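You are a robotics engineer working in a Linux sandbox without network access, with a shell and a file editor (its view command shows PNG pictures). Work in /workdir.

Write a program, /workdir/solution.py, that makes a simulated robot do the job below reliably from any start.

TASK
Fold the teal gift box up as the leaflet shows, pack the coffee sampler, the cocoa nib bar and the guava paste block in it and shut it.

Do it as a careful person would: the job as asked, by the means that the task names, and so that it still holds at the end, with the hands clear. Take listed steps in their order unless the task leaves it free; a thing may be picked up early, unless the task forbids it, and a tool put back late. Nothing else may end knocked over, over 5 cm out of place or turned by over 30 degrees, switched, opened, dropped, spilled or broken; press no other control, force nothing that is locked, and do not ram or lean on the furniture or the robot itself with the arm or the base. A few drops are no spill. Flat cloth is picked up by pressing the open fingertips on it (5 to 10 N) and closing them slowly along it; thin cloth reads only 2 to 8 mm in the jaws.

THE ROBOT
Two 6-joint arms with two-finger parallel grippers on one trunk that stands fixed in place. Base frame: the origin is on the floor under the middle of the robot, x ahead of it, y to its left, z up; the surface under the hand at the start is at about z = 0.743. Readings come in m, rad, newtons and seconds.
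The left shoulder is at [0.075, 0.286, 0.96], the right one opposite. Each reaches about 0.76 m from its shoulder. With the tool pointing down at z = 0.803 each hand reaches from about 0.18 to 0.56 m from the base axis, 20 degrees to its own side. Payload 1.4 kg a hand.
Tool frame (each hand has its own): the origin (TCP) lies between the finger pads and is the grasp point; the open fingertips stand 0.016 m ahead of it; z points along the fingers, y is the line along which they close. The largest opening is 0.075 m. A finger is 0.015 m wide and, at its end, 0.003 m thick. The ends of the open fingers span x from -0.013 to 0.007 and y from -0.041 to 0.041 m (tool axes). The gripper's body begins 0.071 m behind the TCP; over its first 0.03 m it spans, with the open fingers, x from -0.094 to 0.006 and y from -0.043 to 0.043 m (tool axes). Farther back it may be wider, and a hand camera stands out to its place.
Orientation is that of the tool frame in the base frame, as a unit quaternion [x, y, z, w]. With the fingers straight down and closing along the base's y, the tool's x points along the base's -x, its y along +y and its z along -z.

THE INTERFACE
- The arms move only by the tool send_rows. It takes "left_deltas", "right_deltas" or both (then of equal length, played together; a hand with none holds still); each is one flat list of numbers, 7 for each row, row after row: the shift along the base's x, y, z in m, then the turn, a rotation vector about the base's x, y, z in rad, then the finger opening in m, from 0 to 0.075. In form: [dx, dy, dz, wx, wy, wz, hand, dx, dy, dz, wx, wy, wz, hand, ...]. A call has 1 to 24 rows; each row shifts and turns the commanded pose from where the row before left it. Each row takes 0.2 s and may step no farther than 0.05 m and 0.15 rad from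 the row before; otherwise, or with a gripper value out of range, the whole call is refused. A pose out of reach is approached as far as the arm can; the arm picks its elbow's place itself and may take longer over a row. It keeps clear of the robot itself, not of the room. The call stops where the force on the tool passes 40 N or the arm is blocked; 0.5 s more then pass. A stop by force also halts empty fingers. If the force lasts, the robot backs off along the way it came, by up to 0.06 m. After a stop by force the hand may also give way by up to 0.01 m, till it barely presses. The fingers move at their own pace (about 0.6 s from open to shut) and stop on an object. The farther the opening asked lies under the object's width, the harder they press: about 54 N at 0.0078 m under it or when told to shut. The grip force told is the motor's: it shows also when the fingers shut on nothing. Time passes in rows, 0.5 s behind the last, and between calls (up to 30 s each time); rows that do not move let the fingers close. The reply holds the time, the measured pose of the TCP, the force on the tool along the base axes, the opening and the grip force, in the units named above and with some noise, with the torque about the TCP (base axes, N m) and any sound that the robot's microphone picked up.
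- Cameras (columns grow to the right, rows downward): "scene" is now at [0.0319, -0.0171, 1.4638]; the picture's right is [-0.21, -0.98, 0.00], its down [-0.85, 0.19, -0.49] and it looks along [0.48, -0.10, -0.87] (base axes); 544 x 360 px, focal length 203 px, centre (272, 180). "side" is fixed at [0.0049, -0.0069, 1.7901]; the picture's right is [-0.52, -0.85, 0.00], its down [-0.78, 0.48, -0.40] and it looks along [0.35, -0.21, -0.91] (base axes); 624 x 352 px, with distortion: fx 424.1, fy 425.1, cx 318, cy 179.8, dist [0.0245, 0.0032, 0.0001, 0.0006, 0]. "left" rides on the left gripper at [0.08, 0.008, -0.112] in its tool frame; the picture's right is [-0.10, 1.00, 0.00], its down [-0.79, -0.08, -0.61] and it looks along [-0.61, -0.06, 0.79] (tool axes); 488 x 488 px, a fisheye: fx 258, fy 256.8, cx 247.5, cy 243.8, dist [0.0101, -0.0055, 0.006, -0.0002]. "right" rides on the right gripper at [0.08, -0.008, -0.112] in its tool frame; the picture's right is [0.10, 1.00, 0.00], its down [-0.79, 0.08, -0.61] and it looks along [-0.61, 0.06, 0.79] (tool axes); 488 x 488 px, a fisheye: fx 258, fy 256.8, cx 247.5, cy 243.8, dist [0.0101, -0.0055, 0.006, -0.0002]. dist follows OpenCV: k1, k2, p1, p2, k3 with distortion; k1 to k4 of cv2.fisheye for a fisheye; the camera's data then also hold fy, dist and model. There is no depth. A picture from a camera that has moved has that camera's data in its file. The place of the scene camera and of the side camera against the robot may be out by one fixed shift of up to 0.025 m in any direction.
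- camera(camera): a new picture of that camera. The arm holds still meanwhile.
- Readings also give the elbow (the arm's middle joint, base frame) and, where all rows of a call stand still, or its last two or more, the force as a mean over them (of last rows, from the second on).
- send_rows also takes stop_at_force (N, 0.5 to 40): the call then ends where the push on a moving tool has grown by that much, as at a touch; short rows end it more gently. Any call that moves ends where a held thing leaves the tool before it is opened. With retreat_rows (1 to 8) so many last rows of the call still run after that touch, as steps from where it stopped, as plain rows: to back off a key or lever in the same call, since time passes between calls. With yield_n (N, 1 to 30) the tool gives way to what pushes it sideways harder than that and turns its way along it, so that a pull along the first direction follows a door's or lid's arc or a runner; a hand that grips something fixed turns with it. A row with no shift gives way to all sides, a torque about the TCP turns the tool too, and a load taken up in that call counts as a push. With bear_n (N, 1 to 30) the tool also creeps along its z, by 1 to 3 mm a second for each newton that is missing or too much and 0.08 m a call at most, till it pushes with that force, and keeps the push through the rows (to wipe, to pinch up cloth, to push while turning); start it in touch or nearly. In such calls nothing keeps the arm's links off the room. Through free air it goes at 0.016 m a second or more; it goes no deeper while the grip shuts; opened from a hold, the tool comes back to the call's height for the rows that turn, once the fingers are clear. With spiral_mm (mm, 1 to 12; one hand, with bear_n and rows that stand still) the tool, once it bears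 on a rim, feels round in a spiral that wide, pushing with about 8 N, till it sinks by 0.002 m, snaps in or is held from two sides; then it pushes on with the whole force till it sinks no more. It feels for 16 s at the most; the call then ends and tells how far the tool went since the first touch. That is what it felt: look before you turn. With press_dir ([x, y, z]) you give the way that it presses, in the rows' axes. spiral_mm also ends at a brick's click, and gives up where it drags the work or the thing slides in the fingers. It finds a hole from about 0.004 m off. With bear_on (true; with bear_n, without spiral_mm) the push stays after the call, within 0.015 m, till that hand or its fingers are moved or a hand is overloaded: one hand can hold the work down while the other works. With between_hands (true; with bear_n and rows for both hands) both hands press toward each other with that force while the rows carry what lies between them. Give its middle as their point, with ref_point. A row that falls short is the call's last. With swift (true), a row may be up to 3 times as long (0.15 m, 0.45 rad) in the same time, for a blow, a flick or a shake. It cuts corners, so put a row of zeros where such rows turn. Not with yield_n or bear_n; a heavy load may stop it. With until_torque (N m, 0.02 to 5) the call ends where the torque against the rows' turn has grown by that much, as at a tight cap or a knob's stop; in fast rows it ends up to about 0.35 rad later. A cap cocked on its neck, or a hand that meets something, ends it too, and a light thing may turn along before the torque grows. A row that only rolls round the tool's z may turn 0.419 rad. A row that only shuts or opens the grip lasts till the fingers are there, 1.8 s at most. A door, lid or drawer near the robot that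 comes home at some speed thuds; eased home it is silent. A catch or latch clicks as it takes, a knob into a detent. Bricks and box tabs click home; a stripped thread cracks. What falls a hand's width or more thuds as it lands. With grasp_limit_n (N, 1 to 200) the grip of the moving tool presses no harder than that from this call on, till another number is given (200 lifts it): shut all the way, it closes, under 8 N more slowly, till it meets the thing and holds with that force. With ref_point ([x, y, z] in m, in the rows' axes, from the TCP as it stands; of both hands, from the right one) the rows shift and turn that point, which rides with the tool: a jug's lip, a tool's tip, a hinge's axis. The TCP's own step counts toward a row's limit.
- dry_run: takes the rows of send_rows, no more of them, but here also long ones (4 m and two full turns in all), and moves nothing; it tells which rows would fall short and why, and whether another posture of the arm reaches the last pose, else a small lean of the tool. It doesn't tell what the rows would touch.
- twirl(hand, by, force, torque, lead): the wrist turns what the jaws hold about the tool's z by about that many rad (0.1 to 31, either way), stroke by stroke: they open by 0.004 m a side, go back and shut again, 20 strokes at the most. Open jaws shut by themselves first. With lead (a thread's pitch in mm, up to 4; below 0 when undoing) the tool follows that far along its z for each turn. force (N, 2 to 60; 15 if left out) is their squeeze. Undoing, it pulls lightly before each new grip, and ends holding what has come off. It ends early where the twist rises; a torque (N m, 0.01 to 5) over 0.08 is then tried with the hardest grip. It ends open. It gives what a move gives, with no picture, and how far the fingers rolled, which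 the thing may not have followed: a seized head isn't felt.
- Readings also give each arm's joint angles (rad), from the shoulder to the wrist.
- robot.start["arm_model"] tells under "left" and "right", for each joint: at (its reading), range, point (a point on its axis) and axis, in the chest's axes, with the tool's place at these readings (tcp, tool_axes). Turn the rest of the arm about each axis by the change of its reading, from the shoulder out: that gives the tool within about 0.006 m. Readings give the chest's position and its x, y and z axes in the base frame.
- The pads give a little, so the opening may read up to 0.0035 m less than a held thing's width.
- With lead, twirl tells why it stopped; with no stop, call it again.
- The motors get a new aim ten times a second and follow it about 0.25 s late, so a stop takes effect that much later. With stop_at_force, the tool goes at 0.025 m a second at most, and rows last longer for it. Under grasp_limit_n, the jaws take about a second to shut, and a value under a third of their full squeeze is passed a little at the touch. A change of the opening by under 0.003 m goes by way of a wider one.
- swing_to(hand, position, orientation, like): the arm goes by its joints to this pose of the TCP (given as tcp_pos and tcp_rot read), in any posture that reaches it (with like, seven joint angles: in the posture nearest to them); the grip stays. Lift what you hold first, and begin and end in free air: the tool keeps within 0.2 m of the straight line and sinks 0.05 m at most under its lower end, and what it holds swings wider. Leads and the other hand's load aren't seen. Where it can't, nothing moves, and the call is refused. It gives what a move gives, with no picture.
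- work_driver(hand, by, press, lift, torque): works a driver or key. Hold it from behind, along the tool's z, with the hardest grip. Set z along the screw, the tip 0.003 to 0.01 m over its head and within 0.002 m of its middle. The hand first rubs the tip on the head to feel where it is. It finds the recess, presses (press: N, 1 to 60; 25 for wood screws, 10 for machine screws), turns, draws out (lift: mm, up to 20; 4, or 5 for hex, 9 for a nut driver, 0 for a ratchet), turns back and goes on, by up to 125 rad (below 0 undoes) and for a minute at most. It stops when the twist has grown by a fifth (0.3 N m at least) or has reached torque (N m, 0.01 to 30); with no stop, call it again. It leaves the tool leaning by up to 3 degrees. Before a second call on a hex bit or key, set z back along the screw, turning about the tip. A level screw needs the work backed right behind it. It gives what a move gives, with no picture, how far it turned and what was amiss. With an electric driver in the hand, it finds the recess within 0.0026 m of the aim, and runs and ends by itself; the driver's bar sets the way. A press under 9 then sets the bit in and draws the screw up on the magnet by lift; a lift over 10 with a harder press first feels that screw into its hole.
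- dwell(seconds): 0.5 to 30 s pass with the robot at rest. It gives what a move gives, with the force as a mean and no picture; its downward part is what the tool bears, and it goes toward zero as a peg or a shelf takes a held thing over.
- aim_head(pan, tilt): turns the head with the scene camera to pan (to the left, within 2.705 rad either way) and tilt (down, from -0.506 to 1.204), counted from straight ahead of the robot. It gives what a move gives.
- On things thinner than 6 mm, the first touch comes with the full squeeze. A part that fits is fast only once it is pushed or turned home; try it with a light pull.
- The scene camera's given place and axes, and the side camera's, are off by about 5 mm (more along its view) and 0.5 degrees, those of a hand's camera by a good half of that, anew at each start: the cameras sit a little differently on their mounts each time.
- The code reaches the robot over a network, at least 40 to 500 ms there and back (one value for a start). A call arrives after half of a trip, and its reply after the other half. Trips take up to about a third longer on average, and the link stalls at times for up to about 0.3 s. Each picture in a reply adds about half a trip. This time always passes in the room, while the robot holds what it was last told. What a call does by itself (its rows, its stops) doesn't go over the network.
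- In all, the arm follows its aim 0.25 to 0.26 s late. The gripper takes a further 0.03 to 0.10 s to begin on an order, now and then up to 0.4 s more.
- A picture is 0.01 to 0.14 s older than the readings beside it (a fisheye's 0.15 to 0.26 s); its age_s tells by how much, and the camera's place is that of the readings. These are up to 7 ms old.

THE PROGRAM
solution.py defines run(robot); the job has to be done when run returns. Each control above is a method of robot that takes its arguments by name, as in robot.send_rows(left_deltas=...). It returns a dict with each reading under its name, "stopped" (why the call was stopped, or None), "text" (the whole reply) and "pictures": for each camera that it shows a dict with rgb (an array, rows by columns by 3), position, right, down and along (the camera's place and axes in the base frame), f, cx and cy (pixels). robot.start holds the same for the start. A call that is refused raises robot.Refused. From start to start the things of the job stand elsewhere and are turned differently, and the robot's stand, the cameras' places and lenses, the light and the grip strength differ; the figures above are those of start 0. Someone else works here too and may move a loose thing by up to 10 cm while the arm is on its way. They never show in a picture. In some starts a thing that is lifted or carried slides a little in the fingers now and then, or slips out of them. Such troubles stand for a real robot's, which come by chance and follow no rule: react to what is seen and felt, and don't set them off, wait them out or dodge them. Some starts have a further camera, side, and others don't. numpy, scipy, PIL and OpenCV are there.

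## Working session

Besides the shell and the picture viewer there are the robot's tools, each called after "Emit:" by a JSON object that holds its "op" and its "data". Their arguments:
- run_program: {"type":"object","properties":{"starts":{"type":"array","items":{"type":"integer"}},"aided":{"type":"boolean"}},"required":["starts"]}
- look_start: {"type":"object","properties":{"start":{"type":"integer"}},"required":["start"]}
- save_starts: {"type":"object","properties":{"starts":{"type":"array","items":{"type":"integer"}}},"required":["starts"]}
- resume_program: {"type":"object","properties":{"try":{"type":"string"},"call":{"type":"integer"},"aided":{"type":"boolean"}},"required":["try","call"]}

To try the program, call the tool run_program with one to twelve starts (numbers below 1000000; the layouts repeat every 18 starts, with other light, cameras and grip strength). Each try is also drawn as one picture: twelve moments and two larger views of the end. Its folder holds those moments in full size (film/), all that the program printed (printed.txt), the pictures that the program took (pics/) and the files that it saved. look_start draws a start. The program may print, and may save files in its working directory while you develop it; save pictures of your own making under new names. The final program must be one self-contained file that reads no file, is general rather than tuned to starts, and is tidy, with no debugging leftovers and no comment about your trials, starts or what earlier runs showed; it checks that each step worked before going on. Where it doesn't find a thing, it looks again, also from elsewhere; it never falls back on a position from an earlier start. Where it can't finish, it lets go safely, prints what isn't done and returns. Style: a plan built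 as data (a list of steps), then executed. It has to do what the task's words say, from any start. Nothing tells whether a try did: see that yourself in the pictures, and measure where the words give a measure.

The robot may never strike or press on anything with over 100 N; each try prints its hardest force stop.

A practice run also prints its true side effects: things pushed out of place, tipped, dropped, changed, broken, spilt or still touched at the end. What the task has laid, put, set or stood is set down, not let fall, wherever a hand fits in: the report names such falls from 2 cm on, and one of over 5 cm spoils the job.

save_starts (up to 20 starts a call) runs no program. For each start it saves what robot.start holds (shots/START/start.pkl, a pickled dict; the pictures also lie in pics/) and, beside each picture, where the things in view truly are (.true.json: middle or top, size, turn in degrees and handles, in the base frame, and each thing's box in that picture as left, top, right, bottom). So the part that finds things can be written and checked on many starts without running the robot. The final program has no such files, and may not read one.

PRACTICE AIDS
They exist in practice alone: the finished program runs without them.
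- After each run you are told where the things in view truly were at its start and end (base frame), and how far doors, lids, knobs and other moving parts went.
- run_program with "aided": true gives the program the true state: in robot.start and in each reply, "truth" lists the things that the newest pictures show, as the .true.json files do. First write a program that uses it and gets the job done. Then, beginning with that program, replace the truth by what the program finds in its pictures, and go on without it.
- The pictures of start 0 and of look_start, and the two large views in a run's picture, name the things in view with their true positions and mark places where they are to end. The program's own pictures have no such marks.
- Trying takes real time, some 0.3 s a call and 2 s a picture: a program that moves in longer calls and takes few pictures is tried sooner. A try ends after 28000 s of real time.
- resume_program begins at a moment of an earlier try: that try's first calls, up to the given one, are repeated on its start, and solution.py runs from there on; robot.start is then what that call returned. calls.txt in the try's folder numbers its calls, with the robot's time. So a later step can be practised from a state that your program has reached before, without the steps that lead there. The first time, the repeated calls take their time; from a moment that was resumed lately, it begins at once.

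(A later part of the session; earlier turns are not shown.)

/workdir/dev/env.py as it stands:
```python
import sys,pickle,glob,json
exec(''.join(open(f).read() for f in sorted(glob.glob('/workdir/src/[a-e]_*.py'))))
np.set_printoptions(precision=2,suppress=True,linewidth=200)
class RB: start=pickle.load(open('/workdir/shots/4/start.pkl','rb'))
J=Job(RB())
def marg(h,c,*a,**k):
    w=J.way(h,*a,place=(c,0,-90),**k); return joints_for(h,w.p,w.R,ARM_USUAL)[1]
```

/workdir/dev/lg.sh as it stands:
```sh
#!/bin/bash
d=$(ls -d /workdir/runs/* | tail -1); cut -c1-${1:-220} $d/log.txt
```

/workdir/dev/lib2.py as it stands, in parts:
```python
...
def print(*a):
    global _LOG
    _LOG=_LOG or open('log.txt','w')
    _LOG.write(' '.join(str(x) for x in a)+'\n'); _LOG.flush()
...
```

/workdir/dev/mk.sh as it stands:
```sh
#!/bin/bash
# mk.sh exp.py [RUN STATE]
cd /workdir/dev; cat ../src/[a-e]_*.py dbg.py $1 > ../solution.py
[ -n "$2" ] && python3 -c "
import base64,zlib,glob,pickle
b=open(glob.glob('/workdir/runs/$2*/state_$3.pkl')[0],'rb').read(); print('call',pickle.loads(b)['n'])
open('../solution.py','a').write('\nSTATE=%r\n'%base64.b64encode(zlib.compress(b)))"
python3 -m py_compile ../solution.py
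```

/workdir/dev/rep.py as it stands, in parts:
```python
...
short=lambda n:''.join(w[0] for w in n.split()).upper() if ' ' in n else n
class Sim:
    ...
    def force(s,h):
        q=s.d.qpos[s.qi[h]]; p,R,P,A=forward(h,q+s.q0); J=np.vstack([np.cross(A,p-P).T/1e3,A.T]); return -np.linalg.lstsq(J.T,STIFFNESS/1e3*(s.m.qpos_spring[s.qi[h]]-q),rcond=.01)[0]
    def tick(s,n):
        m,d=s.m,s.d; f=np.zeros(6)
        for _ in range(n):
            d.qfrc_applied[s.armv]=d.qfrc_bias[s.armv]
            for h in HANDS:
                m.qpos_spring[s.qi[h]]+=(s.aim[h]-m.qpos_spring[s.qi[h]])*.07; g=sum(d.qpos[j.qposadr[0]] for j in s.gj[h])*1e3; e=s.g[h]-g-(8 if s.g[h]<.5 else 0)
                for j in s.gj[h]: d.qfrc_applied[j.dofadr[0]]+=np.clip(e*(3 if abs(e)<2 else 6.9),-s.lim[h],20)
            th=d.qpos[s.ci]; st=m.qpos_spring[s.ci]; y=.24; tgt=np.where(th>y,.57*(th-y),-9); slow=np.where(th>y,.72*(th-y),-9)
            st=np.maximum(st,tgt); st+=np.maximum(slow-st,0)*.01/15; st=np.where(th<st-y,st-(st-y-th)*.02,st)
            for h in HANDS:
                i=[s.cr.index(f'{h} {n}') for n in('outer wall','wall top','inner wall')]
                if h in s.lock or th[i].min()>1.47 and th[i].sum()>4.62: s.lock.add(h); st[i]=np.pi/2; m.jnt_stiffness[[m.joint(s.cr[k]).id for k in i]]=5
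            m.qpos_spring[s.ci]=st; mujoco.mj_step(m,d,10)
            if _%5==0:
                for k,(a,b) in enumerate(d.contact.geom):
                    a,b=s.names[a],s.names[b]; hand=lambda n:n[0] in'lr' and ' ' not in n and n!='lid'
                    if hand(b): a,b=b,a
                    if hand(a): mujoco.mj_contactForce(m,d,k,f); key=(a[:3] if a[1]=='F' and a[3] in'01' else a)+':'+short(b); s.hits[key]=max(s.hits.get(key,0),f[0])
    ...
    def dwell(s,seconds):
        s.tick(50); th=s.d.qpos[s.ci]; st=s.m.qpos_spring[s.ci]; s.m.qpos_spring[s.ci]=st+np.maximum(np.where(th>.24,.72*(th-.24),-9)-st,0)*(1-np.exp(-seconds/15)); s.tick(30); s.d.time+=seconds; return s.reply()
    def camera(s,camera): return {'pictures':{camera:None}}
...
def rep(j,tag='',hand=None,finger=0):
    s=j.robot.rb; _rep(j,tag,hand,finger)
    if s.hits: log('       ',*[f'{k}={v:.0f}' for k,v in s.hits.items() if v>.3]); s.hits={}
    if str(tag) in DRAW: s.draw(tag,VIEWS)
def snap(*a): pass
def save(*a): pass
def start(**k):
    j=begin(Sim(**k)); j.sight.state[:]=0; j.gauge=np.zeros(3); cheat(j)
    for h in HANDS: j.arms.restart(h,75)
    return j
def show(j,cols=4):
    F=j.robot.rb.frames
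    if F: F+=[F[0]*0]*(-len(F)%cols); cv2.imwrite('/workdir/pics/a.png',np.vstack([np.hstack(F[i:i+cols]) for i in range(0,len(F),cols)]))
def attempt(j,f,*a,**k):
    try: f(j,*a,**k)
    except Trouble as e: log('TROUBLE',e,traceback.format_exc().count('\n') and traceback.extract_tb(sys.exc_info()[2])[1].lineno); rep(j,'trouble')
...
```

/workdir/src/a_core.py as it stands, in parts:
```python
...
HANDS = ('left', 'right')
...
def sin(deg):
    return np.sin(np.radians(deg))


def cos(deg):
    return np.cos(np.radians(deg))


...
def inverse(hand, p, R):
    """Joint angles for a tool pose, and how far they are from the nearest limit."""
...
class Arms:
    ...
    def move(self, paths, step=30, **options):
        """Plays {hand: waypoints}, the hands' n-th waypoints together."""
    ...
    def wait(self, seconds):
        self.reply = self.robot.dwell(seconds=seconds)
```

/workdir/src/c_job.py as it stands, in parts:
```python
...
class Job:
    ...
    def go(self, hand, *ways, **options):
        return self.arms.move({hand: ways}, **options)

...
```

```bash
cd /workdir/dev; python3 - <<'EOF'
s=open('rep.py').read()
s=s.replace("slow=np.where(th>y,.72*(th-y),-9)","slow=np.where(th>y,.6*(th-.045),-9)").replace("*.01/15; st=np.where(th<st-y,st-(st-y-th)*.02,st)","*.01/3; st=np.where(th<st-y*1.5,st-(st-y*1.5-th)*.01,st)")
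s=s.replace("np.where(th>.24,.72*(th-.24),-9)-st,0)*(1-np.exp(-seconds/15))","np.where(th>.24,.6*(th-.045),-9)-st,0)*(1-np.exp(-seconds/3))")
s=s.replace("def attempt(","""def setq(j,folds=None,**ways):
    s=j.robot.rb; m,d=s.m,s.d; mg=9
    if folds is not None:
        d.qpos[s.ci]=0
        for n,a in folds.items(): d.qpos[s.ci[[short(c) for c in s.cr].index(n)]]=np.radians(a)
    for h,w in ways.items():
        q,k=inverse(h,w.p,w.R); mg=min(mg,k); d.qpos[s.qi[h]]=q-s.q0
        for f in(1,-1): d.joint(f'{h}f{f}').qpos=w.grip/2e3
    mujoco.mj_kinematics(m,d); return mg
def clr(j,h,skip=(),other=False):
    s=j.robot.rb; m,d=s.m,s.d; N=s.names; hand=lambda n:n[0] in'lr' and ' ' not in n and n!='lid'; out=[]
    A=[i for i,n in enumerate(N) if hand(n) and n[0]==h[0]]; B=[i for i,n in enumerate(N) if not hand(n) or other and n[0]!=h[0]]
    for a in A:
        for b in B:
            if b>0 and np.linalg.norm(d.geom_xpos[a]-d.geom_xpos[b])>m.geom_rbound[a]+m.geom_rbound[b]+.03: continue
            key=N[a][1:]+':'+short(N[b])
            if N[a][1]=='F' and N[a][3]=='0' and short(N[b]) in skip: continue
            out.append((round(mujoco.mj_geomDistance(m,d,a,b,.04,None)*1e3,1),key))
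    return sorted(out)
def attempt(""")
open('rep.py','w').write(s)
EOF
python3 rep.py <<'EOF'
j=start(place=(350,0,-90)); import itertools,time
from scipy.optimize import minimize
def way(th,v,r=48,X=80,gap=0,finger=0):
    return j.way('right',X,61.5+r*cos(th)+4*sin(th),1.5+r*sin(th)-4*cos(th),lean=v[0],roll=v[1],nod=v[2],yaw=v[3],gap=gap,finger=finger)
for th in (25,35,45,60,90,120,148):
  for roll in (0,90):
    def f(v):
        v=[v[0],roll+v[1],v[2],0]
        mg=setq(j,{'BW':th},right=way(th,v)); c=clr(j,'right',('BW',)); return -min(c[0][0],mg*60,15)
    best=min(((f(v),v) for v in itertools.product(range(30,81,10),range(-45,46,15),range(-75,61,15))),key=lambda t:t[0])
    r=minimize(f,best[1],method='Nelder-Mead',options=dict(maxfev=150,initial_simplex=np.array(best[1])+np.r_[[[0,0,0]],np.eye(3)*8]))
    v=[r.x[0],roll+r.x[1],r.x[2],0]; mg=setq(j,{'BW':th},right=way(th,v)); print(th,np.round(v),round(mg,2),clr(j,'right',('BW',))[:3])
EOF
```

```text
25 [29. 32. 28.  0.] 0.99 [(4.5, 'F+0:RBE'), (7.0, 'F+0:lid'), (7.9, 'F-0:RBE')]
25 [30. 76. 45.  0.] 0.66 [(4.0, 'F+0:RBE'), (4.2, 'F-0:RBE'), (11.8, 'F-1:RBE')]
35 [19. 41. 34.  0.] 0.93 [(6.4, 'F+0:RBE'), (6.9, 'F+0:lid'), (9.2, 'F-0:RBE')]
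35 [27. 78. 59.  0.] 0.35 [(4.7, 'F+0:RBE'), (4.7, 'F-0:RBE'), (11.7, 'F-1:RBE')]
45 [30. 30. 45.  0.] 0.69 [(4.5, 'F+0:RBE'), (5.8, 'F+0:lid'), (8.0, 'F-0:lid')]
45 [ -4. 108.  56.   0.] 0.78 [(9.6, 'F-0:RBE'), (10.4, 'F+0:RBE'), (14.8, 'F+0:lid')]
60 [31. 31. 49.  0.] 0.6 [(2.7, 'F+0:lid'), (4.4, 'F+0:RBE'), (5.1, 'F-0:lid')]
60 [ -8. 115.  52.   0.] 0.77 [(9.9, 'F-0:RBE'), (10.8, 'F+0:RBE'), (11.8, 'F+0:lid')]
90 [ 37.  45. -33.   0.] 0.1 [(4.3, 'F-0:RLW'), (4.5, 'F+0:RBE'), (4.5, 'F-0:RBE')]
90 [ 32.  60. -32.   0.] 0.08 [(4.5, 'F-0:RLW'), (4.8, 'F-0:RBE'), (5.6, 'F+0:RBE')]
120 [ 30.  -7. -32.   0.] 0.22 [(10.4, 'F+0:lid'), (10.5, 'F+0:RBE'), (10.7, 'F+0:RLW')]
120 [ 30.  75. -30.   0.] 0.28 [(8.2, 'F-0:RBE'), (8.3, 'F+0:RBE'), (12.3, 'F-0:RLW')]
148 [ 30.   0. -30.   0.] 0.38 [(12.2, 'F+0:lid'), (12.3, 'F+0:RBE'), (12.3, 'F-0:lid')]
148 [ 28. 136. -15.   0.] 0.2 [(9.2, 'F-0:lid'), (9.3, 'F-0:RBE'), (11.5, 'F+0:lid')]
```

```bash
cd /workdir/dev; python3 - <<'EOF'
s=open('rep.py').read()
s=s.replace("""            if N[a][1]=='F' and N[a][3]=='0' and short(N[b]) in skip: continue
            out.append((round(mujoco.mj_geomDistance(m,d,a,b,.04,None)*1e3,1),key))""","""            v=mujoco.mj_geomDistance(m,d,a,b,.04,None)*1e3
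            if N[a][1]=='F' and N[a][3]=='0' and (short(N[b]) in skip or b==0) and v>-1: continue
            out.append((round(v,1),key))""")
open('rep.py','w').write(s)
EOF
python3 rep.py <<'EOF'
j=start(place=(350,0,-90)); import itertools,time
from scipy.optimize import minimize
def way(th,v,r=50,X=82,gap=0,finger=0):
    return j.way('right',X,61.5+r*cos(th)+7*sin(th),1.5+r*sin(th)-7*cos(th),lean=v[0],roll=v[1],nod=v[2],yaw=v[3],gap=gap,finger=finger)
for th in (25,35,45,60,90,120,148):
  for roll in (0,90):
    def f(v):
        v=[v[0],roll+v[1],v[2],0]
        mg=setq(j,{'BW':th},right=way(th,v)); c=clr(j,'right',('BW',)); return -min(c[0][0],mg*60,15)
    best=min(((f(v),v) for v in itertools.product(range(30,81,10),range(-45,46,15),range(-75,31,15))),key=lambda t:t[0])
    r=minimize(f,best[1],method='Nelder-Mead',options=dict(maxfev=150,initial_simplex=np.array(best[1])+np.r_[[[0,0,0]],np.eye(3)*8]))
    v=[r.x[0],roll+r.x[1],r.x[2],0]; mg=setq(j,{'BW':th},right=way(th,v)); print(th,np.round(v),round(mg,2),clr(j,'right',('BW',))[:3])
EOF
```

```text
25 [ 60.  42. -13.   0.] 0.47 [(-5.4, 'F+0:RLW'), (-5.4, 'F+2:RLW'), (-5.4, 'F+3:RLW')]
25 [ 60.  42. -13.   0.] 0.47 [(-5.4, 'F+0:RLW'), (-5.4, 'F+2:RLW'), (-5.4, 'F+3:RLW')]
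35 [57.  4. 28.  0.] 0.64 [(-5.7, 'F+0:RLW'), (-5.7, 'F-0:BW'), (-4.2, 'F+0:RBE')]
35 [61. 40. -1.  0.] 0.49 [(-5.4, 'F+0:RLW'), (-5.3, 'F+0:RBE'), (-5.3, 'F+2:RLW')]
45 [ 68.  46. -48.   0.] -0.06 [(-3.9, 'F-0:RBE'), (-3.9, 'F-1:RBE'), (-1.9, 'F-0:BW')]
45 [ 68.  46. -48.   0.] -0.06 [(-3.9, 'F-0:RBE'), (-3.9, 'F-1:RBE'), (-1.9, 'F-0:BW')]
60 [ 69.  50. -49.   0.] 0.02 [(-1.0, 'F-0:BW'), (-1.0, 'F-0:RBE'), (-1.0, 'F-1:RBE')]
60 [ 69.  50. -49.   0.] 0.02 [(-1.0, 'F-0:BW'), (-1.0, 'F-0:RBE'), (-1.0, 'F-1:RBE')]
90 [ 48. -42. -34.   0.] 0.33 [(6.3, 'F+0:RBE'), (6.3, 'F+0:RLW'), (7.2, 'F+0:lid')]
90 [ 40.  45. -30.   0.] 0.22 [(4.9, 'F-0:RBE'), (5.2, 'F+0:RBE'), (5.5, 'F-0:RLW')]
120 [ 39. -22. -37.   0.] 0.2 [(10.4, 'F+0:lid'), (10.7, 'F+0:RBE'), (11.2, 'F+0:RLW')]
120 [ 30. 122. -30.   0.] 0.34 [(8.8, 'F-0:RBE'), (10.0, 'F-0:lid'), (10.7, 'F+0:RBE')]
148 [ 28.  10. -31.   0.] 0.31 [(11.3, 'F+0:lid'), (11.3, 'F-0:lid'), (11.7, 'F+0:RBE')]
148 [ 30. 137. -14.   0.] 0.17 [(9.6, 'F-0:RBE'), (10.2, 'F-0:lid'), (11.6, 'F+0:RBE')]
```

```bash
cd /workdir/dev; cat > s1.py <<'EOF'
def fold_back_wall(job, top=150):
    hand, holder = 'right', 'left'
    def hold(Z, press=0):
        return job.way(holder, -25 + (Z - 3) * 0.6, -22, Z, lean=40, roll=90, nod=15, push=(0, 0, -press))
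    def arc(angle, radius=45, X=72, along=4):
        lean, nod = (np.interp(angle, [20, 90, 140], ends) for ends in ([60, 55, 42], [0, -20, -25]))
        return job.way(hand, X, 61.5 + radius * cos(angle) + 6 * sin(angle), max(1.5 + radius * sin(angle) - 4 * cos(angle), 4),
                       lean=lean, nod=nod, push=(0, -along * sin(angle), along * cos(angle)))
    def low(X, Z): return job.way(hand, X, 110, Z, lean=60)
    job.arms.move({hand: [low(190, 60)], holder: [hold(70)]})
    job.go(holder, hold(12), hold(3), hold(3, 8), hold(3, 16), step=15)
    job.go(hand, low(180, 12), low(170, 4), low(72, 4), step=15); rep(job, 'under', hand)
    for a in (30, 60, 90, 120, 135, top):
        job.go(hand, arc(a-15), arc(a), step=10); rep(job, a, hand)
    job.arms.wait(10)
    job.go(hand, *[arc(a, along=0) for a in (130, 110, 90, 70)], arc(70, X=170, along=0)); rep(job, 'rest', hand)
EOF
python3 rep.py <<'EOF'
exec(open('s1.py').read())
j=start(place=(350,0,-90),folds={'BW':20,'FW':13,'RIW':12,'RWT':12,'LIW':12,'LWT':12}); DRAW=('under','60','120','150'); VIEWS=((-75,20),)
attempt(j,fold_back_wall); show(j)
EOF
```

```text
3 under r[103 126   2] g-3 F[14  7  0] box[345   0 -89] BW=2 FW=12 LIW=12 LWT=12 lid=-4 RBE=2 RIW=12 RLW=26 RWT=12
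        lF+:base=38 rF-:RBE=15 rF-:RLW=8 rF+:RBE=6 rF-:table=2
4 30 r[ 91 118  24] g-3 F[ 8  0 -3] box[345   0 -89] BW=19 FW=12 LIW=12 LWT=12 lid=-12 RIW=12 RLW=38 RWT=12
        lF+:base=45 rF-:RLW=9 rF+:RBE=6 rF-:table=3 rF+:RLW=11 rF-:BW=7 rF-2:RLW=2
5 60 r[81 84 41] g-3 F[ 5 -2 -1] box[345   0 -89] BW=30 FW=12 LIW=12 LWT=12 RIW=12 RLW=49 RWT=12
        lF+:base=30 rF-:BW=8 rF-2:RLW=2 rF+:RLW=6 rF-:RLW=12
6 90 r[75 55 45] g-3 F[ 2 -8  3] box[345   0 -89] BW=21 FW=12 LIW=12 LWT=12 lid=8 RIW=12 RLW=53 RWT=12
        lF+:base=25 rF-:RLW=4 rpalm:RLW=3
7 120 r[75 27 34] g-3 F[ 0  7 -2] box[345   0 -89] BW=14 FW=12 LIW=12 LWT=12 lid=-3 RIW=12 RLW=27 RWT=12
        lF+:base=25 rpalm:RLW=3
8 135 r[78 21 25] g-3 F[ 1 -8  3] box[345   0 -89] BW=11 FW=12 LIW=12 LWT=12 lid=-4 RIW=12 RLW=27 RWT=12
        lF+:base=25 rF+2:RBE=0
9 150 r[79 21 14] g-3 F[1 4 3] box[345   0 -89] BW=4 FW=12 LIW=12 LWT=12 lid=-4 RIW=12 RLW=27 RWT=12
        lF+:base=24 rF+2:RBE=1
11 rest r[170  83  42] g-3 F[-4 -9  2] box[345   0 -89] BW=14 FW=12 LIW=12 LWT=12 lid=-4 RIW=12 RLW=27 RWT=12
        lF+:base=25 rF+2:RBE=1 rF+2:RLW=3 rF+3:RLW=3
```

View /workdir/pics/a.png

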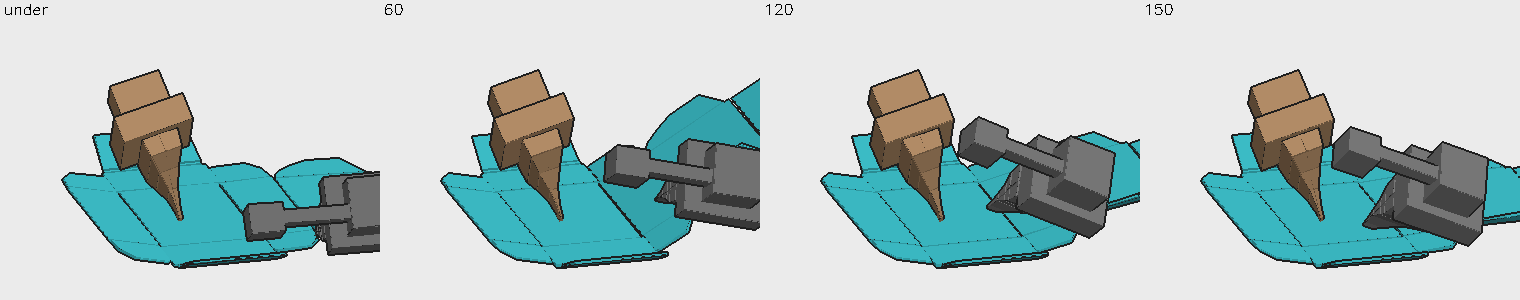

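```bash
cd /workdir/dev; cat > s1.py <<'EOF'
PATH=[(262,60,55,0),(225,125,55,0),(165,170,55,-10),(95,185,55,-20),(75,140,50,-28),(62,95,45,-30),(52,55,42,-30),(32,42,40,-28),(22,28,38,-25)]
def fold_back_wall(job, top=150):
    hand, holder = 'right', 'left'
    def hold(Z, press=0):
        return job.way(holder, -15 + (Z - 3) * 0.6, -22, Z, lean=40, roll=90, nod=15, push=(0, 0, -press))
    def at(Y, Z, lean, nod, X=62): return job.way(hand, X, Y, Z, lean=lean, nod=nod)
    job.arms.move({hand: [at(262, 60, 55, 0, 120)], holder: [hold(70)]})
    job.go(holder, hold(12), hold(3), hold(3, 8), hold(3, 14), step=15)
    job.go(hand, at(262, 12, 55, 0, 110), at(262, 7, 55, 0), step=15); rep(job, 'under', hand)
    for i,p in enumerate(PATH):
        job.go(hand, at(*p), step=15); rep(job, i, hand)
    job.arms.wait(10)
    job.go(hand, at(45,50,42,-30), at(90,50,50,-30), at(100,60,50,-30,180)); rep(job, 'rest', hand)
EOF
python3 rep.py <<'EOF'
exec(open('s1.py').read())
j=start(place=(350,0,-90),folds={'BW':20,'FW':13,'RIW':12,'RWT':12,'LIW':12,'LWT':12}); DRAW=('under','3','6','8'); VIEWS=((-75,20),)
attempt(j,fold_back_wall); show(j)
EOF
```

```text
TROUBLE the right hand cannot reach 7
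0 trouble  box[350   0 -90] BW=14 FW=12 LIW=12 LWT=12 lid=-3 RIW=12 RWT=12
```

```bash
cd /workdir/dev; python3 - <<'EOF'
exec(open('env.py').read())
for c in (320,350):
  print('c',c)
  for Y,Z in((262,10),(225,125),(165,170),(95,185),(62,95),(22,28)):
    print((Y,Z),end=' ')
    for lean in(45,60):
        ok=[n for n in range(-70,61,5) if marg('right',c,62,Y,Z,lean=lean,nod=n)>0.05]; print('lean',lean,ok and(ok[0],ok[-1]),end=' | ')
    print()
EOF
```

```text
c 320
(262, 10) lean 45 (10, 60) | lean 60 (10, 60) | 
(225, 125) lean 45 (5, 60) | lean 60 (-5, 60) | 
(165, 170) lean 45 (-10, 60) | lean 60 (-20, 60) | 
(95, 185) lean 45 (-25, 60) | lean 60 (-40, 60) | 
(62, 95) lean 45 (-40, 60) | lean 60 (-55, 60) | 
(22, 28) lean 45 (-55, 55) | lean 60 (-65, 50) | 
c 350
(262, 10) lean 45 (20, 60) | lean 60 (20, 60) | 
(225, 125) lean 45 (10, 60) | lean 60 (10, 60) | 
(165, 170) lean 45 (-5, 60) | lean 60 (-10, 60) | 
(95, 185) lean 45 (-20, 60) | lean 60 (-30, 60) | 
(62, 95) lean 45 (-35, 60) | lean 60 (-45, 60) | 
(22, 28) lean 45 (-50, 55) | lean 60 (-60, 55) | 
```

```bash
cd /workdir/dev; sed -i 's/^PATH=.*/PATH=[(255,60,55,18),(222,125,55,10),(165,170,58,-8),(95,185,58,-25),(75,140,55,-30),(62,95,48,-30),(52,55,42,-30),(32,42,40,-28),(22,28,38,-25)]/; s/at(262, 60, 55, 0, 120)/at(262, 60, 55, 20, 120)/; s/at(262, 12, 55, 0, 110), at(262, 7, 55, 0)/at(262, 12, 55, 20, 110), at(262, 7, 55, 20)/' s1.py
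python3 rep.py <<'EOF'
exec(open('s1.py').read())
j=start(place=(340,0,-90),folds={'BW':20,'FW':13,'RIW':12,'RWT':12,'LIW':12,'LWT':12}); DRAW=('under','3','6','8'); VIEWS=((-75,20),)
attempt(j,fold_back_wall); show(j)
EOF
```

```text
  !1 t=4 force stop in row 15
TROUBLE force stop in row 15 7
1 trouble  box[338   0 -90] tilt10 z0.7563 BW=14 FW=12 LIW=12 LWT=12 lid=-4 RIW=12 RWT=12
```

View /workdir/pics/a.png

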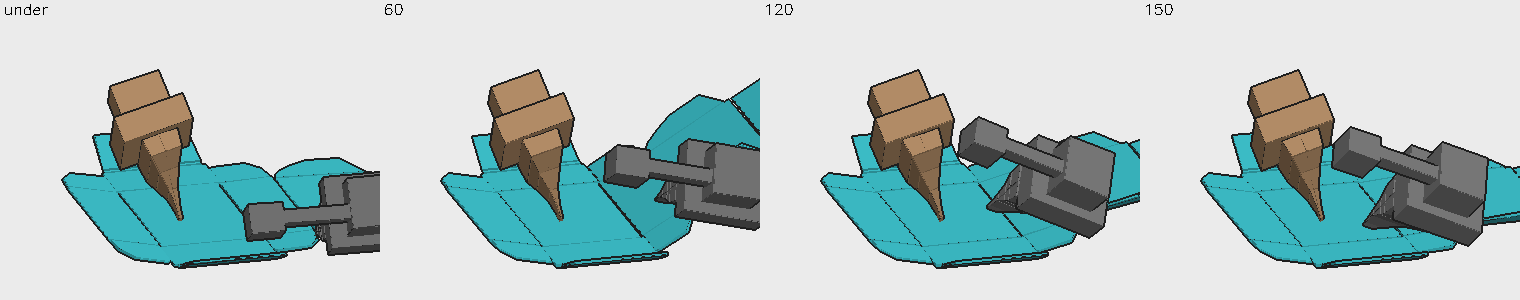

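```bash
cd /workdir/dev; sed -i 's|STIFFNESS/1e3\*(s.m.qpos_spring\[s.qi\[h\]\]-q),rcond|STIFFNESS/1e3*(s.m.qpos_spring[s.qi[h]]-q-.07*s.d.qvel[s.vi[h]]),rcond|' rep.py
python3 rep.py <<'EOF'
exec(open('s1.py').read())
j=start(place=(340,0,-90),folds={'BW':20,'FW':13,'RIW':12,'RWT':12,'LIW':12,'LWT':12}); DRAW=('under','3','6','8'); VIEWS=((-75,20),)
attempt(j,fold_back_wall); show(j)
EOF
```

```text
3 under r[ 62 262   7] g-3 F[  2 -16   3] box[335   0 -90] BW=14 FW=12 LIW=12 LWT=12 lid=-4 RIW=12 RWT=12
        lF+:base=51
4 0 r[ 63 255  59] g-3 F[ 0  7 -2] box[335   0 -90] BW=21 FW=12 LIW=12 LWT=12 lid=2 RIW=12 RWT=12
        lF+:base=23 rF-:TF=2
5 1 r[ 66 222 120] g-3 F[ 1 -3 -3] box[335   0 -89] BW=34 FW=12 LIW=12 LWT=12 lid=11 RIW=12 RWT=12 TF=2
        lF+:base=22 rF-:TF=2
6 2 r[ 65 167 167] g-3 F[ 1 15  1] box[335   0 -89] BW=44 FW=12 LIW=12 LWT=12 lid=23 RIW=12 RWT=12 TF=4
        lF+:base=22 rF-:TF=3
7 3 r[ 63  98 184] g-3 F[ 2 12  0] box[335   0 -89] BW=53 FW=12 LIW=12 LWT=12 lid=39 RIW=12 RWT=12 TF=2
        lF+:base=22 rF-:TF=1 rF+:TF=1
8 4 r[ 61  77 150] g-3 F[2 3 5] box[335   0 -89] BW=36 FW=12 LIW=12 LWT=12 lid=73 RIW=12 RWT=12
        lF+:base=23 rF-:TF=2 rF-:lid=2
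9 5 r[ 59  63 105] g-3 F[1 3 4] box[335   0 -89] BW=35 FW=12 LIW=12 LWT=12 lid=94 RIW=12 RWT=12
        lF+:base=30 rF-:lid=6
10 6 r[59 57 84] g-3 F[ 4 -8  9] box[335   0 -89] BW=28 FW=12 LIW=12 LLW=-10 LWT=12 lid=113 RIW=12 RLW=-10 RWT=12 TF=-12
        lF+:base=23 rF-:lid=6 lpalm:TF=2
11 7 r[59 46 75] g-3 F[ 5 12  7] box[335   0 -89] BW=33 FW=12 LIW=12 LLW=-22 LWT=12 lid=119 RIW=12 RLW=-22 RWT=12 TF=-41
        lF+:base=26 rF-:lid=10 lpalm:TF=2
12 8 r[58 47 60] g-3 F[ 5 11  8] box[335   0 -89] BW=24 FW=12 LIW=12 LLW=-39 LWT=12 lid=133 RIW=12 RLW=-39 RWT=12 TF=-52
        lF+:base=28 rF-:lid=12 lpalm:TF=2
TROUBLE the right hand cannot reach 13
13 trouble  box[335   0 -89] BW=23 FW=12 LIW=12 LLW=-40 LWT=12 lid=134 RIW=12 RLW=-40 RWT=12 TF=-52
        lF+:base=25 rF-:lid=14 lpalm:TF=6
```

```bash
cd /workdir/dev; python3 rep.py <<'EOF'
for c in (290,330,360,390):
  j=start(place=(c,0,-90))
  for lean,X,r in((50,132,42),(55,128,42),(60,125,48)):
    out=[]
    for th in (45,50,55,60,90,135,146):
        w=j.way('left',X,61.5+r*cos(th),1.5+r*sin(th),lean=lean,roll=90,nod=th-90,gap=60 if th<61 else 3)
        mg=setq(j,{'BW':th,'LIW':12,'LWT':12,'FW':13},left=w); cl=[x for x in clr(j,'left') if not(x[1][0]=='F' and x[1][-3:] in('LBE','LLW',':BW','lid'))]
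        out.append(f'{th}:{mg:.2f}'+(f'({cl[0][0]:.0f}{cl[0][1]})' if cl[0][0]<8 else ''))
    print(c,lean,*out)
EOF
```

```text
290 50 45:0.09(3palm:LLW) 50:0.23(3palm:LLW) 55:0.37(3palm:LLW) 60:0.51(3palm:LLW) 90:0.68(3palm:LLW) 135:-0.07(-11wrist3:platform) 146:-0.72(-45wrist3:platform)
290 55 45:0.15(-2cam:table) 50:0.28(0palm:LLW) 55:0.42(3cam:table) 60:0.52(6cam:table) 90:0.59(7palm:LLW) 135:-0.10(-15wrist3:platform) 146:-0.70(-39wrist3:platform)
290 60 45:0.17(-8cam:table) 50:0.31(-5cam:table) 55:0.44(-3cam:table) 60:0.45(-1cam:table) 90:0.50 135:-0.12(-16wrist3:platform) 146:-0.69(-36wrist3:platform)
330 50 45:-0.14(3palm:LLW) 50:0.04(3palm:LLW) 55:0.20(3palm:LLW) 60:0.36(3palm:LLW) 90:0.68(3palm:LLW) 135:0.18(0palm:LLW) 146:-0.36(-20wrist3:platform)
330 55 45:-0.07(-2cam:table) 50:0.10(0cam:table) 55:0.26(3cam:table) 60:0.40(6cam:table) 90:0.59(7palm:LLW) 135:0.18(7palm:LLW) 146:-0.34(-13wrist3:platform)
330 60 45:-0.03(-8cam:table) 50:0.13(-5cam:table) 55:0.28(-3cam:table) 60:0.43(-1cam:table) 90:0.50(0palm:LLW) 135:0.17(4cam:table) 146:-0.34(-9palm:LIW)
360 50 45:-0.43(-1palm:LLW) 50:-0.18(3palm:LLW) 55:0.04(3palm:LLW) 60:0.22(3palm:LLW) 90:0.68(3palm:LLW) 135:0.29(3palm:LLW) 146:-0.15(-3palm:LIW)
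360 55 45:-0.42(-2cam:table) 50:-0.09(0cam:table) 55:0.10(3cam:table) 60:0.27(6cam:table) 90:0.59(0palm:LLW) 135:0.32(7palm:LLW) 146:-0.14(-7palm:LIW)
360 60 45:-0.32(-8cam:table) 50:-0.05(-5cam:table) 55:0.13(-3cam:table) 60:0.30(-1cam:table) 90:0.50 135:0.33(0F-1:LIW) 146:-0.14(-9palm:LIW)
390 50 45:-0.98(1palm:LLW) 50:-0.53(-1palm:LLW) 55:-0.30(2palm:LLW) 60:0.04(3palm:LLW) 90:0.67(3palm:LLW) 135:0.41(3palm:LLW) 146:0.02(-3palm:LIW)
390 55 45:-0.78(-0cam:table) 50:-0.35(1cam:table) 55:-0.15(3cam:table) 60:0.10(6cam:table) 90:0.59(7palm:LLW) 135:0.44(0F-0:LWT) 146:0.03(-7palm:LIW)
390 60 45:-0.68(-6cam:table) 50:-0.35(-5cam:table) 55:-0.10(-3cam:table) 60:0.13(-1cam:table) 90:0.50 135:0.45(0F-2:LWT) 146:0.03(-9palm:LIW)
```

```bash
cd /workdir/dev; cat > s1.py <<'EOF'

def ear_grip(job, hand, angle, gap=0, back=0, press=0, place=None):
    X, r = 133 + back * sin(52), 43 + back * cos(52)
    return job.way(hand, X, 61.5 + r * cos(angle), 1.5 + r * sin(angle), lean=52, roll=90, nod=angle - 90, grip=gap, push=(0, 0, -press), place=place)

def back_pinch(job, top=55):
    def at(Z, press=0, nod=-4, gap=75, grip=75):
        return job.way('right', 118, 53.5, Z, roll=90, nod=nod, finger=-1, gap=gap, grip=grip, push=(0, 0, -press))
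    job.arms.move({'right': [at(90), at(20)], 'left': [ear_grip(job, 'left', 70, 75, 110)]})
    job.go('right', at(3), at(3, 22), step=10); rep(job, 'land', 'right', -1)
    job.go('right', *[at(3, 22, -4, 70, 0)] * 2, grasp_limit_n=15); rep(job, 'shut', 'right', -1)
    job.go('right', at(3, 22, top, 66, 0)); rep(job, 'risen', 'right', -1)
    return at

def hand_over(job, at, start=58, top=55):
    job.go('left', ear_grip(job, 'left', start, 75, 50), ear_grip(job, 'left', start, 75), step=15); rep(job, 'in', 'left')
    snap(job, 'left', 'in')
    job.go('left', *[ear_grip(job, 'left', start)] * 2, grasp_limit_n=200); rep(job, 'grip', 'left')
    job.go('right', at(4, 5, top, 66), at(6, 0, top), job.way('right', 125, 20, 40, roll=90, nod=top - 10, finger=-1, gap=75), job.way('right', 190, 0, 100, roll=90, nod=20, lean=30, gap=75)); rep(job, 'let go', 'left')
    job.arms.move({'left': [ear_grip(job, 'left', 88, press=1)], 'right': [ear_grip(job, 'right', 88, 75, 110)]}); rep(job, '88', 'left')
    job.go('right', ear_grip(job, 'right', 88, 75), step=15)
    job.go('right', *[ear_grip(job, 'right', 88)] * 2, grasp_limit_n=200); rep(job, 'both', 'right')

def back_over(job, goal=(400, 0, -90), top=146):
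    job.arms.move({h: [ear_grip(job, h, 88, place=goal)] for h in HANDS}, step=15); job.sight.place[:] = goal; rep(job, 'moved', 'right')
    for a in (120, 135, top):
        job.arms.move({h: [ear_grip(job, h, b, press=2) for b in (a - 8, a)] for h in HANDS}); rep(job, a, 'right')
    snap(job, 'scene', 'over')
    job.arms.wait(10)
    job.arms.move({h: [ear_grip(job, h, b) for b in (130, 115, 100, 86)] for h in HANDS}); rep(job, 'back', 'right')
    job.arms.move({h: [ear_grip(job, h, 86, 50)] * 3 + [ear_grip(job, h, 86, 50, 70)] for h in HANDS}); rep(job, 'rest', 'right')
EOF
python3 rep.py <<'EOF'
exec(open('s1.py').read())
for c in (290,320,360):
  j=start(place=(c,0,-90))
  for nod in (45,55,62):
    mg=setq(j,{'BW':nod},right=j.way('right',118,53.5,3,roll=90,nod=nod,finger=-1,gap=66)); print(c,nod,round(mg,2),[x for x in clr(j,'right') if x[1][0]!='F' or x[1][2]!='0'][:2])
j=start(place=(360,0,-90),folds={'FW':13,'RIW':12,'RWT':12,'LIW':12,'LWT':12}); DRAW=('risen','grip','both','146'); VIEWS=((-75,20),)
def go(j): at=back_pinch(j); hand_over(j,at); back_over(j)
attempt(j,go); show(j)
EOF
```

```text
290 45 0.58 [(15.2, 'F-1:ROW'), (15.2, 'F-1:base')]
290 55 0.49 [(10.7, 'F-1:ROW'), (10.7, 'F-1:base')]
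290 62 0.45 [(-10.9, 'wrist3:platform'), (0.0, 'F+1:lid')]
320 45 0.65 [(0.0, 'F-3:base'), (15.2, 'F-1:ROW')]
320 55 0.56 [(10.7, 'F-1:ROW'), (10.7, 'F-1:base')]
320 62 0.51 [(0.0, 'F-2:base'), (7.4, 'F-1:ROW')]
360 45 0.77 [(0.0, 'F-1:base'), (0.0, 'F-2:base')]
360 55 0.66 [(10.7, 'F-1:ROW'), (10.7, 'F-1:base')]
360 62 0.58 [(7.4, 'F-1:ROW'), (7.4, 'F-1:base')]
2 land r[117  55   4] g74 F[ 0 -3 25] box[360   0 -90] FW=12 LIW=12 LWT=12 RIW=12 RWT=12
        rF+:table=23
3 shut r[117  64   3] g61 F[-2  5 21] box[360   0 -89] FW=12 LIW=12 LWT=12 RIW=12 RWT=12
        rF+:table=23 rF-:ROW=26 rF+:RBE=15
4 risen r[117  63   5] g59 F[-1  9 20] box[359   0 -89] BW=56 FW=12 LIW=12 LWT=12 lid=-2 RBE=8 RIW=12 RWT=12
        rF+:RBE=22 rF-:ROW=34 rF-:RBE=43
TROUBLE the left hand cannot reach 7
4 trouble  box[359   0 -89] BW=56 FW=12 LIW=12 LWT=12 lid=-2 RBE=8 RIW=12 RWT=12
```

```bash
cd /workdir/dev; sed -i 's/X, r = 133 + back \* sin(52), 43 + back \* cos(52)/X, r = 133 + back, 43 + max(back - 50, 0) * 0.5/; s/75, 50), ear_grip/75, 45), ear_grip/; s/start=58/start=60/' s1.py
python3 rep.py <<'EOF'
exec(open('s1.py').read())
j=start(place=(360,0,-90),folds={'FW':13,'RIW':12,'RWT':12,'LIW':12,'LWT':12}); DRAW=('risen','grip','both','146'); VIEWS=((-75,20),)
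def go(j): at=back_pinch(j); hand_over(j,at); back_over(j)
attempt(j,go); show(j)
EOF
```

```text
2 land r[117  55   4] g74 F[ 0 -3 25] box[360   0 -90] FW=12 LIW=12 LWT=12 RIW=12 RWT=12
        rF+:table=23
3 shut r[117  64   3] g61 F[-2  5 21] box[360   0 -89] FW=12 LIW=12 LWT=12 RIW=12 RWT=12
        rF+:table=23 rF-:ROW=26 rF+:RBE=15
4 risen r[117  63   5] g59 F[-1  9 20] box[359   0 -89] BW=56 FW=12 LIW=12 LWT=12 lid=-2 RBE=8 RIW=12 RWT=12
        rF+:RBE=22 rF-:ROW=34 rF-:RBE=43
5 in l[133  83  39] g75 F[-2 11 -2] box[359   0 -89] BW=56 FW=12 LIW=12 LOW=-2 LWT=12 lid=-2 RBE=10 RIW=12 RWT=12
        rF-:RBE=21 rF+:RBE=22 rF-:ROW=17
6 grip l[133  81  39] g3 F[-2  9 -2] box[359   0 -89] BW=59 FW=12 LIW=12 LWT=12 RBE=10 RIW=12 RWT=12
        rF-:RBE=34 rF+:RBE=22 rF-:ROW=30 lF-2:LLW=4 lF-3:LLW=5 lF+:LBE=31 lF-:LBE=29 lF+:LLW=4 lF+2:LLW=5 lF+3:LLW=5 lF-:LLW=4
7 let go l[132  80  40] g3 F[-1  7 -1] box[356   0 -89] BW=58 FW=12 LIW=12 LWT=12 RIW=12 RWT=12
        lF+:LLW=4 lF+2:LLW=4 lF+3:LLW=5 lF-:LLW=4 lF-2:LLW=5 lF-3:LLW=5 rF-:RBE=15 rF+:RBE=21 lF+:LBE=8 lF-:LBE=10 rF-:ROW=28 rF+:RLW=13
8 88 l[133  60  45] g3 F[-2  7 -1] box[357   0 -89] BW=86 FW=12 LIW=12 LWT=12 RIW=12 RWT=12
        lF+:LLW=4 lF+2:LLW=4 lF+3:LLW=5 lF-:LLW=4 lF-2:LLW=4 lF-3:LLW=5 lF+:LBE=11 lF-:LBE=12
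10 both r[133  61  45] g3 F[1 1 3] box[357   0 -89] BW=87 FW=12 LIW=12 LWT=12 RIW=12 RWT=12
        lF+:LLW=15 lF+2:LLW=9 lF+3:LLW=5 lF-:LLW=4 lF-2:LLW=10 lF-3:LLW=16 lF+:LBE=13 lF-:LBE=12 rF-:RLW=4 rF-2:RLW=4 rF-3:RLW=27 rF+2:RLW=10 rF+3:RLW=13 rF-:RBE=75 rF+:RBE=85 rF+:RLW=4
11 moved r[133  54  44] g3 F[-2 -8  2] box[389   0 -90] BW=85 FW=12 LIW=12 LWT=12 RIW=12 RWT=12
        rF-:RLW=4 rF-2:RLW=4 rF-3:RLW=5 rF+:RLW=4 rF+2:RLW=4 rF+3:RLW=5 lF+:LLW=3 lF+2:LLW=5 lF+3:LLW=6 lF-:LLW=4 lF-2:LLW=6 lF-3:LLW=6 rF-:RBE=17 rF+:RBE=13 lF+:LBE=12 lF-:LBE=18
12 120 r[133  31  40] g3 F[ 3 -4 13] box[390   0 -90] BW=118 FW=12 LIW=12 LWT=12 RIW=12 RWT=12
        rF-:RLW=4 rF-2:RLW=5 rF-3:RLW=5 rF+:RLW=4 rF+2:RLW=4 rF+3:RLW=5 lF+:LLW=4 lF+2:LLW=6 lF+3:LLW=9 lF-:LLW=7 lF-2:LLW=8 lF-3:LLW=8 rF-:RBE=13 rF+:RBE=9 lF+:LBE=9 lF-:LBE=13
13 135 r[132  26  37] g4 F[ 7 -2 15] box[390   0 -90] BW=129 FW=12 LBE=-3 LIW=12 LWT=12 lid=4 RBE=-3 RIW=12 RWT=12
        rF-:RLW=5 rF-2:RLW=6 rF-3:RLW=6 rF+:RLW=4 rF+2:RLW=4 rF+3:RLW=7 lF+:LLW=2 lF+2:LLW=5 lF+3:LLW=9 lF-:LLW=7 lF-2:LLW=6 lF-3:LLW=6 rF-:RBE=56 rF+:RBE=54 lF+:LBE=54 lF-:LBE=55
14 146 r[132  25  36] g6 F[ 6  0 14] box[390   0 -90] BW=135 FW=12 LBE=-8 LIW=12 LLW=3 LWT=12 lid=9 RBE=-8 RIW=12 RLW=2 RWT=12
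        rF-:RBE=56 rF+:RBE=56 lF+:LBE=56 lF-:LBE=55
16 back r[132  65  48] g3 F[-1 -8  1] box[399   0 -89] BW=85 FW=12 LIW=12 LWT=12 RIW=12 RWT=12
        lF+2:LLW=6 lF+3:LLW=11 rF-:RBE=54 rF+:RBE=56 lF+:LBE=56 lF-:LBE=53 rF+2:RLW=6 rF+3:RLW=7 rF-2:RLW=5 rF-3:RLW=7 lF-:LLW=9 lF-2:LLW=8 lF-3:LLW=9 rF-:RLW=7 rF+:RLW=5 lF+:LLW=5
17 rest r[203  65  54] g50 F[-3 -8  1] box[400   0 -89] BW=78 FW=12 LIW=12 LWT=12 RIW=12 RWT=12
        rF-:RLW=3 rF-2:RLW=3 rF-3:RLW=3 rF+:RLW=3 rF+2:RLW=3 rF+3:RLW=4 lF+:LLW=2 lF+2:LLW=4 lF+3:LLW=4 lF-:LLW=2 lF-2:LLW=4 lF-3:LLW=4 rF-:RBE=5 rF+:RBE=5 lF+:LBE=4 lF-:LBE=4
```

View /workdir/pics/a.png

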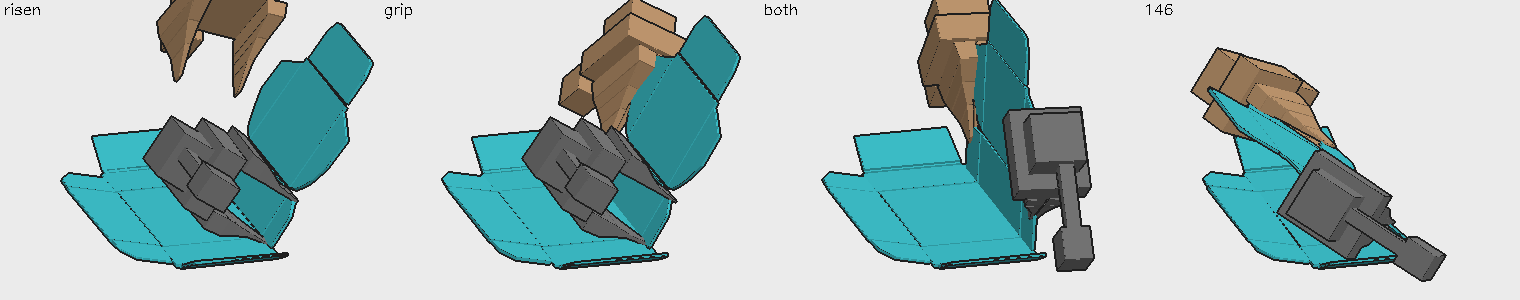

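```bash
cd /workdir/dev; sed -i 's/1.5 + r \* sin(angle), lean=52/1.5 + r * sin(angle) + np.interp(angle, [70, 90], [0, 3]), lean=52/; s/, press=2)/)/; s/88, press=1)/88)/' s1.py
cat s1.py > e20.py; cat >> e20.py <<'EOF'

def main(j):
    at=back_pinch(j); save(j,'bp')
    hand_over(j,at,62); save(j,'both'); snap(j,'right','both'); back_over(j); save(j,'bw'); snap(j,'scene','rest')
EOF
./mk.sh e20.py 020 cal
```

```text
call 28
```

Emit:
{"op": "resume_program", "data": {"try": "020_start4", "call": 28, "aided": true}}

```text
start 4: the program ran to its end; ended at 64 s after 4 calls; force stops 0; side effects: giftbox right back ear is still touched; giftbox right side is still touched; picture: runs/028_start4/film.png
truly, at the start (base frame, m): teal gift box middle [0.388, -0.04, 0.744], turned -82.0 degrees; coffee sampler middle [0.506, 0.228, 0.753], turned -143.0 degrees; teal gift box inside top [0.392, -0.039, 0.746], turned -82.0 degrees; cocoa nib bar middle [0.626, 0.323, 0.751], turned -95.0 degrees; guava paste block middle [0.291, -0.434, 0.751], turned -54.0 degrees; teal gift box right front ear middle [0.313, -0.174, 0.744], turned to -0.0 degrees (shut 90.0, open 0.0); teal gift box front wall middle [0.295, -0.052, 0.744], turned to 0.0 degrees (shut 90.0, open 0.0); teal gift box right outer wall middle [0.406, -0.169, 0.744], turned to -0.0 degrees (shut 90.0, open 0.0); teal gift box right wall top middle [0.411, -0.205, 0.744], turned to 0.0 degrees (shut 90.0, open 0.0); teal gift box right inner wall middle [0.416, -0.24, 0.744], turned to 0.0 degrees (shut 90.0, open 0.0); teal gift box right back ear middle [0.497, -0.148, 0.744], turned to 0.0 degrees (shut 90.0, open 0.0); teal gift box left front ear middle [0.28, 0.069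, 0.744], turned to -0.0 degrees (shut 90.0, open 0.0); teal gift box back wall middle [0.482, -0.026, 0.744], turned to -0.0 degrees (shut 90.0, open 0.0); teal gift box left outer wall middle [0.37, 0.09, 0.745], turned to 0.0 degrees (shut 90.0, open 0.0); teal gift box left wall top middle [0.365, 0.126, 0.745], turned to 0.0 degrees (shut 90.0, open 0.0); teal gift box left back ear middle [0.463, 0.095, 0.744], turned to 0.0 degrees (shut 90.0, open 0.0)
truly, at the end (base frame, m): teal gift box middle [0.372, -0.022, 0.745], turned -84.0 degrees; coffee sampler middle [0.506, 0.228, 0.753], turned -143.0 degrees; teal gift box inside top [0.376, -0.022, 0.747], turned -84.0 degrees; cocoa nib bar middle [0.626, 0.323, 0.751], turned -95.0 degrees; guava paste block middle [0.291, -0.434, 0.751], turned -54.0 degrees; teal gift box right back ear middle [0.46, -0.135, 0.774], turned to 12.4 degrees (shut 90.0, open 0.0); teal gift box right outer wall middle [0.386, -0.152, 0.745], turned to -0.6 degrees (shut 90.0, open 0.0); teal gift box right wall top middle [0.389, -0.188, 0.745], turned to 0.5 degrees (shut 90.0, open 0.0); teal gift box right lid wing middle [0.521, -0.118, 0.845], turned to 0.0 degrees (shut 90.0, open 0.0); teal gift box right inner wall middle [0.393, -0.223, 0.745], turned to 0.0 degrees (shut 90.0, open 0.0); teal gift box back wall middle [0.453, -0.013, 0.771], turned to 52.1 degrees (shut 90.0, open 0.0); teal gift box left inner wall middle [0.351, 0.179, 0.745], turned to -0.0 degrees (shut 90.0, open 0.0); teal gift box left back ear middle [0.439, 0.108, 0.77], turned to 0.0 degrees (shut 90.0, open 0.0); teal gift box left wall top middle [0.354, 0.144, 0.745], turned to -0.0 degrees (shut 90.0, open 0.0); teal gift box lid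 middle [0.509, -0.007, 0.844], turned to -0.0 degrees (shut 90.0, open 0.0); teal gift box left lid wing middle [0.498, 0.103, 0.845], turned to 0.0 degrees (shut 90.0, open 0.0)
truly, parts that move: teal gift box right front ear turns from 90 (shut) to 0 (open) degrees: -0 at the start, -0 to -0 on the way, 0 at the end; teal gift box front wall turns from 90 (shut) to 0 (open) degrees: 0 at the start, 0 to 0.1 on the way, 0.1 at the end; teal gift box right outer wall turns from 90 (shut) to 0 (open) degrees: -0 at the start, -0.6 to -0 on the way, -0.6 at the end; teal gift box right wall top turns from 90 (shut) to 0 (open) degrees: 0 at the start, 0 to 0.5 on the way, 0.5 at the end; teal gift box right inner wall turns from 90 (shut) to 0 (open) degrees: 0 at the start, 0 to 0 on the way, 0 at the end; teal gift box right back ear turns from 90 (shut) to 0 (open) degrees: 0 at the start, 0 to 12.4 on the way, 12.4 at the end; teal gift box left front ear turns from 90 (shut) to 0 (open) degrees: -0 at the start, -0 to -0 on the way, 0 at the end; teal gift box back wall turns from 90 (shut) to 0 (open) degrees: -0 at the start, -0 to 52.1 on the way, 52.1 at the end
```

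```bash
cd /workdir/dev; ./lg.sh; python3 v.py - 3 1
```

```text
30 land r[114  54   2] g74 F[ 1 -4 23] box[370 -21 -84] 
31 shut r[114  64   0] g60 F[-1  0 20] box[372 -21 -84] 
  !32 t=63 stopped in row 10 (right hand): the arm was blocked; the commanded pose is now the measured one
Traceback (most recent call last):
  File "solution.py", line 547, in run
    try: main(j)
         ~~~~^^^
  File "solution.py", line 583, in main
    at=back_pinch(j); save(j,'bp')
  File "solution.py", line 561, in back_pinch
    job.go('right', at(3, 22, top, 66, 0)); rep(job, 'risen', 'right', -1)
    ~~~~~~^^^^^^^^^^^^^^^^^^^^^^^^^^^^^^^^
  File "solution.py", line 427, in go
    return self.arms.move({hand: ways}, **options)
           ~~~~~~~~~~~~~~^^^^^^^^^^^^^^^^^^^^^^^^^
  File "solution.py", line 224, in move
    raise Trouble(self.reply['stopped'] or f'the {short[0]} hand fell short')
<run_path>.Trouble: stopped in row 10 (right hand): the arm was blocked; the commanded pose is now the measured one

end t= 63.4Traceback (most recent call last):
  File "/workdir/dev/v.py", line 27, in <module>
    cv2.imwrite('/workdir/pics/a.png',mont(ims,cols)[...,::-1])
                                      ~~~~^^^^^^^^^^
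  File "/workdir/dev/v.py", line 4, in mont
    H=max(i.shape[0] for i in ims);W=max(i.shape[1] for i in ims)
ValueError: max() iterable argument is empty
```

```bash
cd /workdir/dev; sed -i "s/job.go('right', at(3, 22, top, 66, 0))/job.go('right', at(3, 20, 10, 66, 0), at(3, 11, 30, 62, 0), at(3, 8, top, 62, 0))/; s/at(4, 5, top, 66)/at(4, 4, top, 62)/" s1.py
cat s1.py > e20.py; cat >> e20.py <<'EOF'

def main(j):
    at=back_pinch(j); save(j,'bp')
    hand_over(j,at,62); save(j,'both'); snap(j,'right','both'); back_over(j); save(j,'bw'); snap(j,'scene','rest')
EOF
./mk.sh e20.py 020 cal
```

```text
call 28
```

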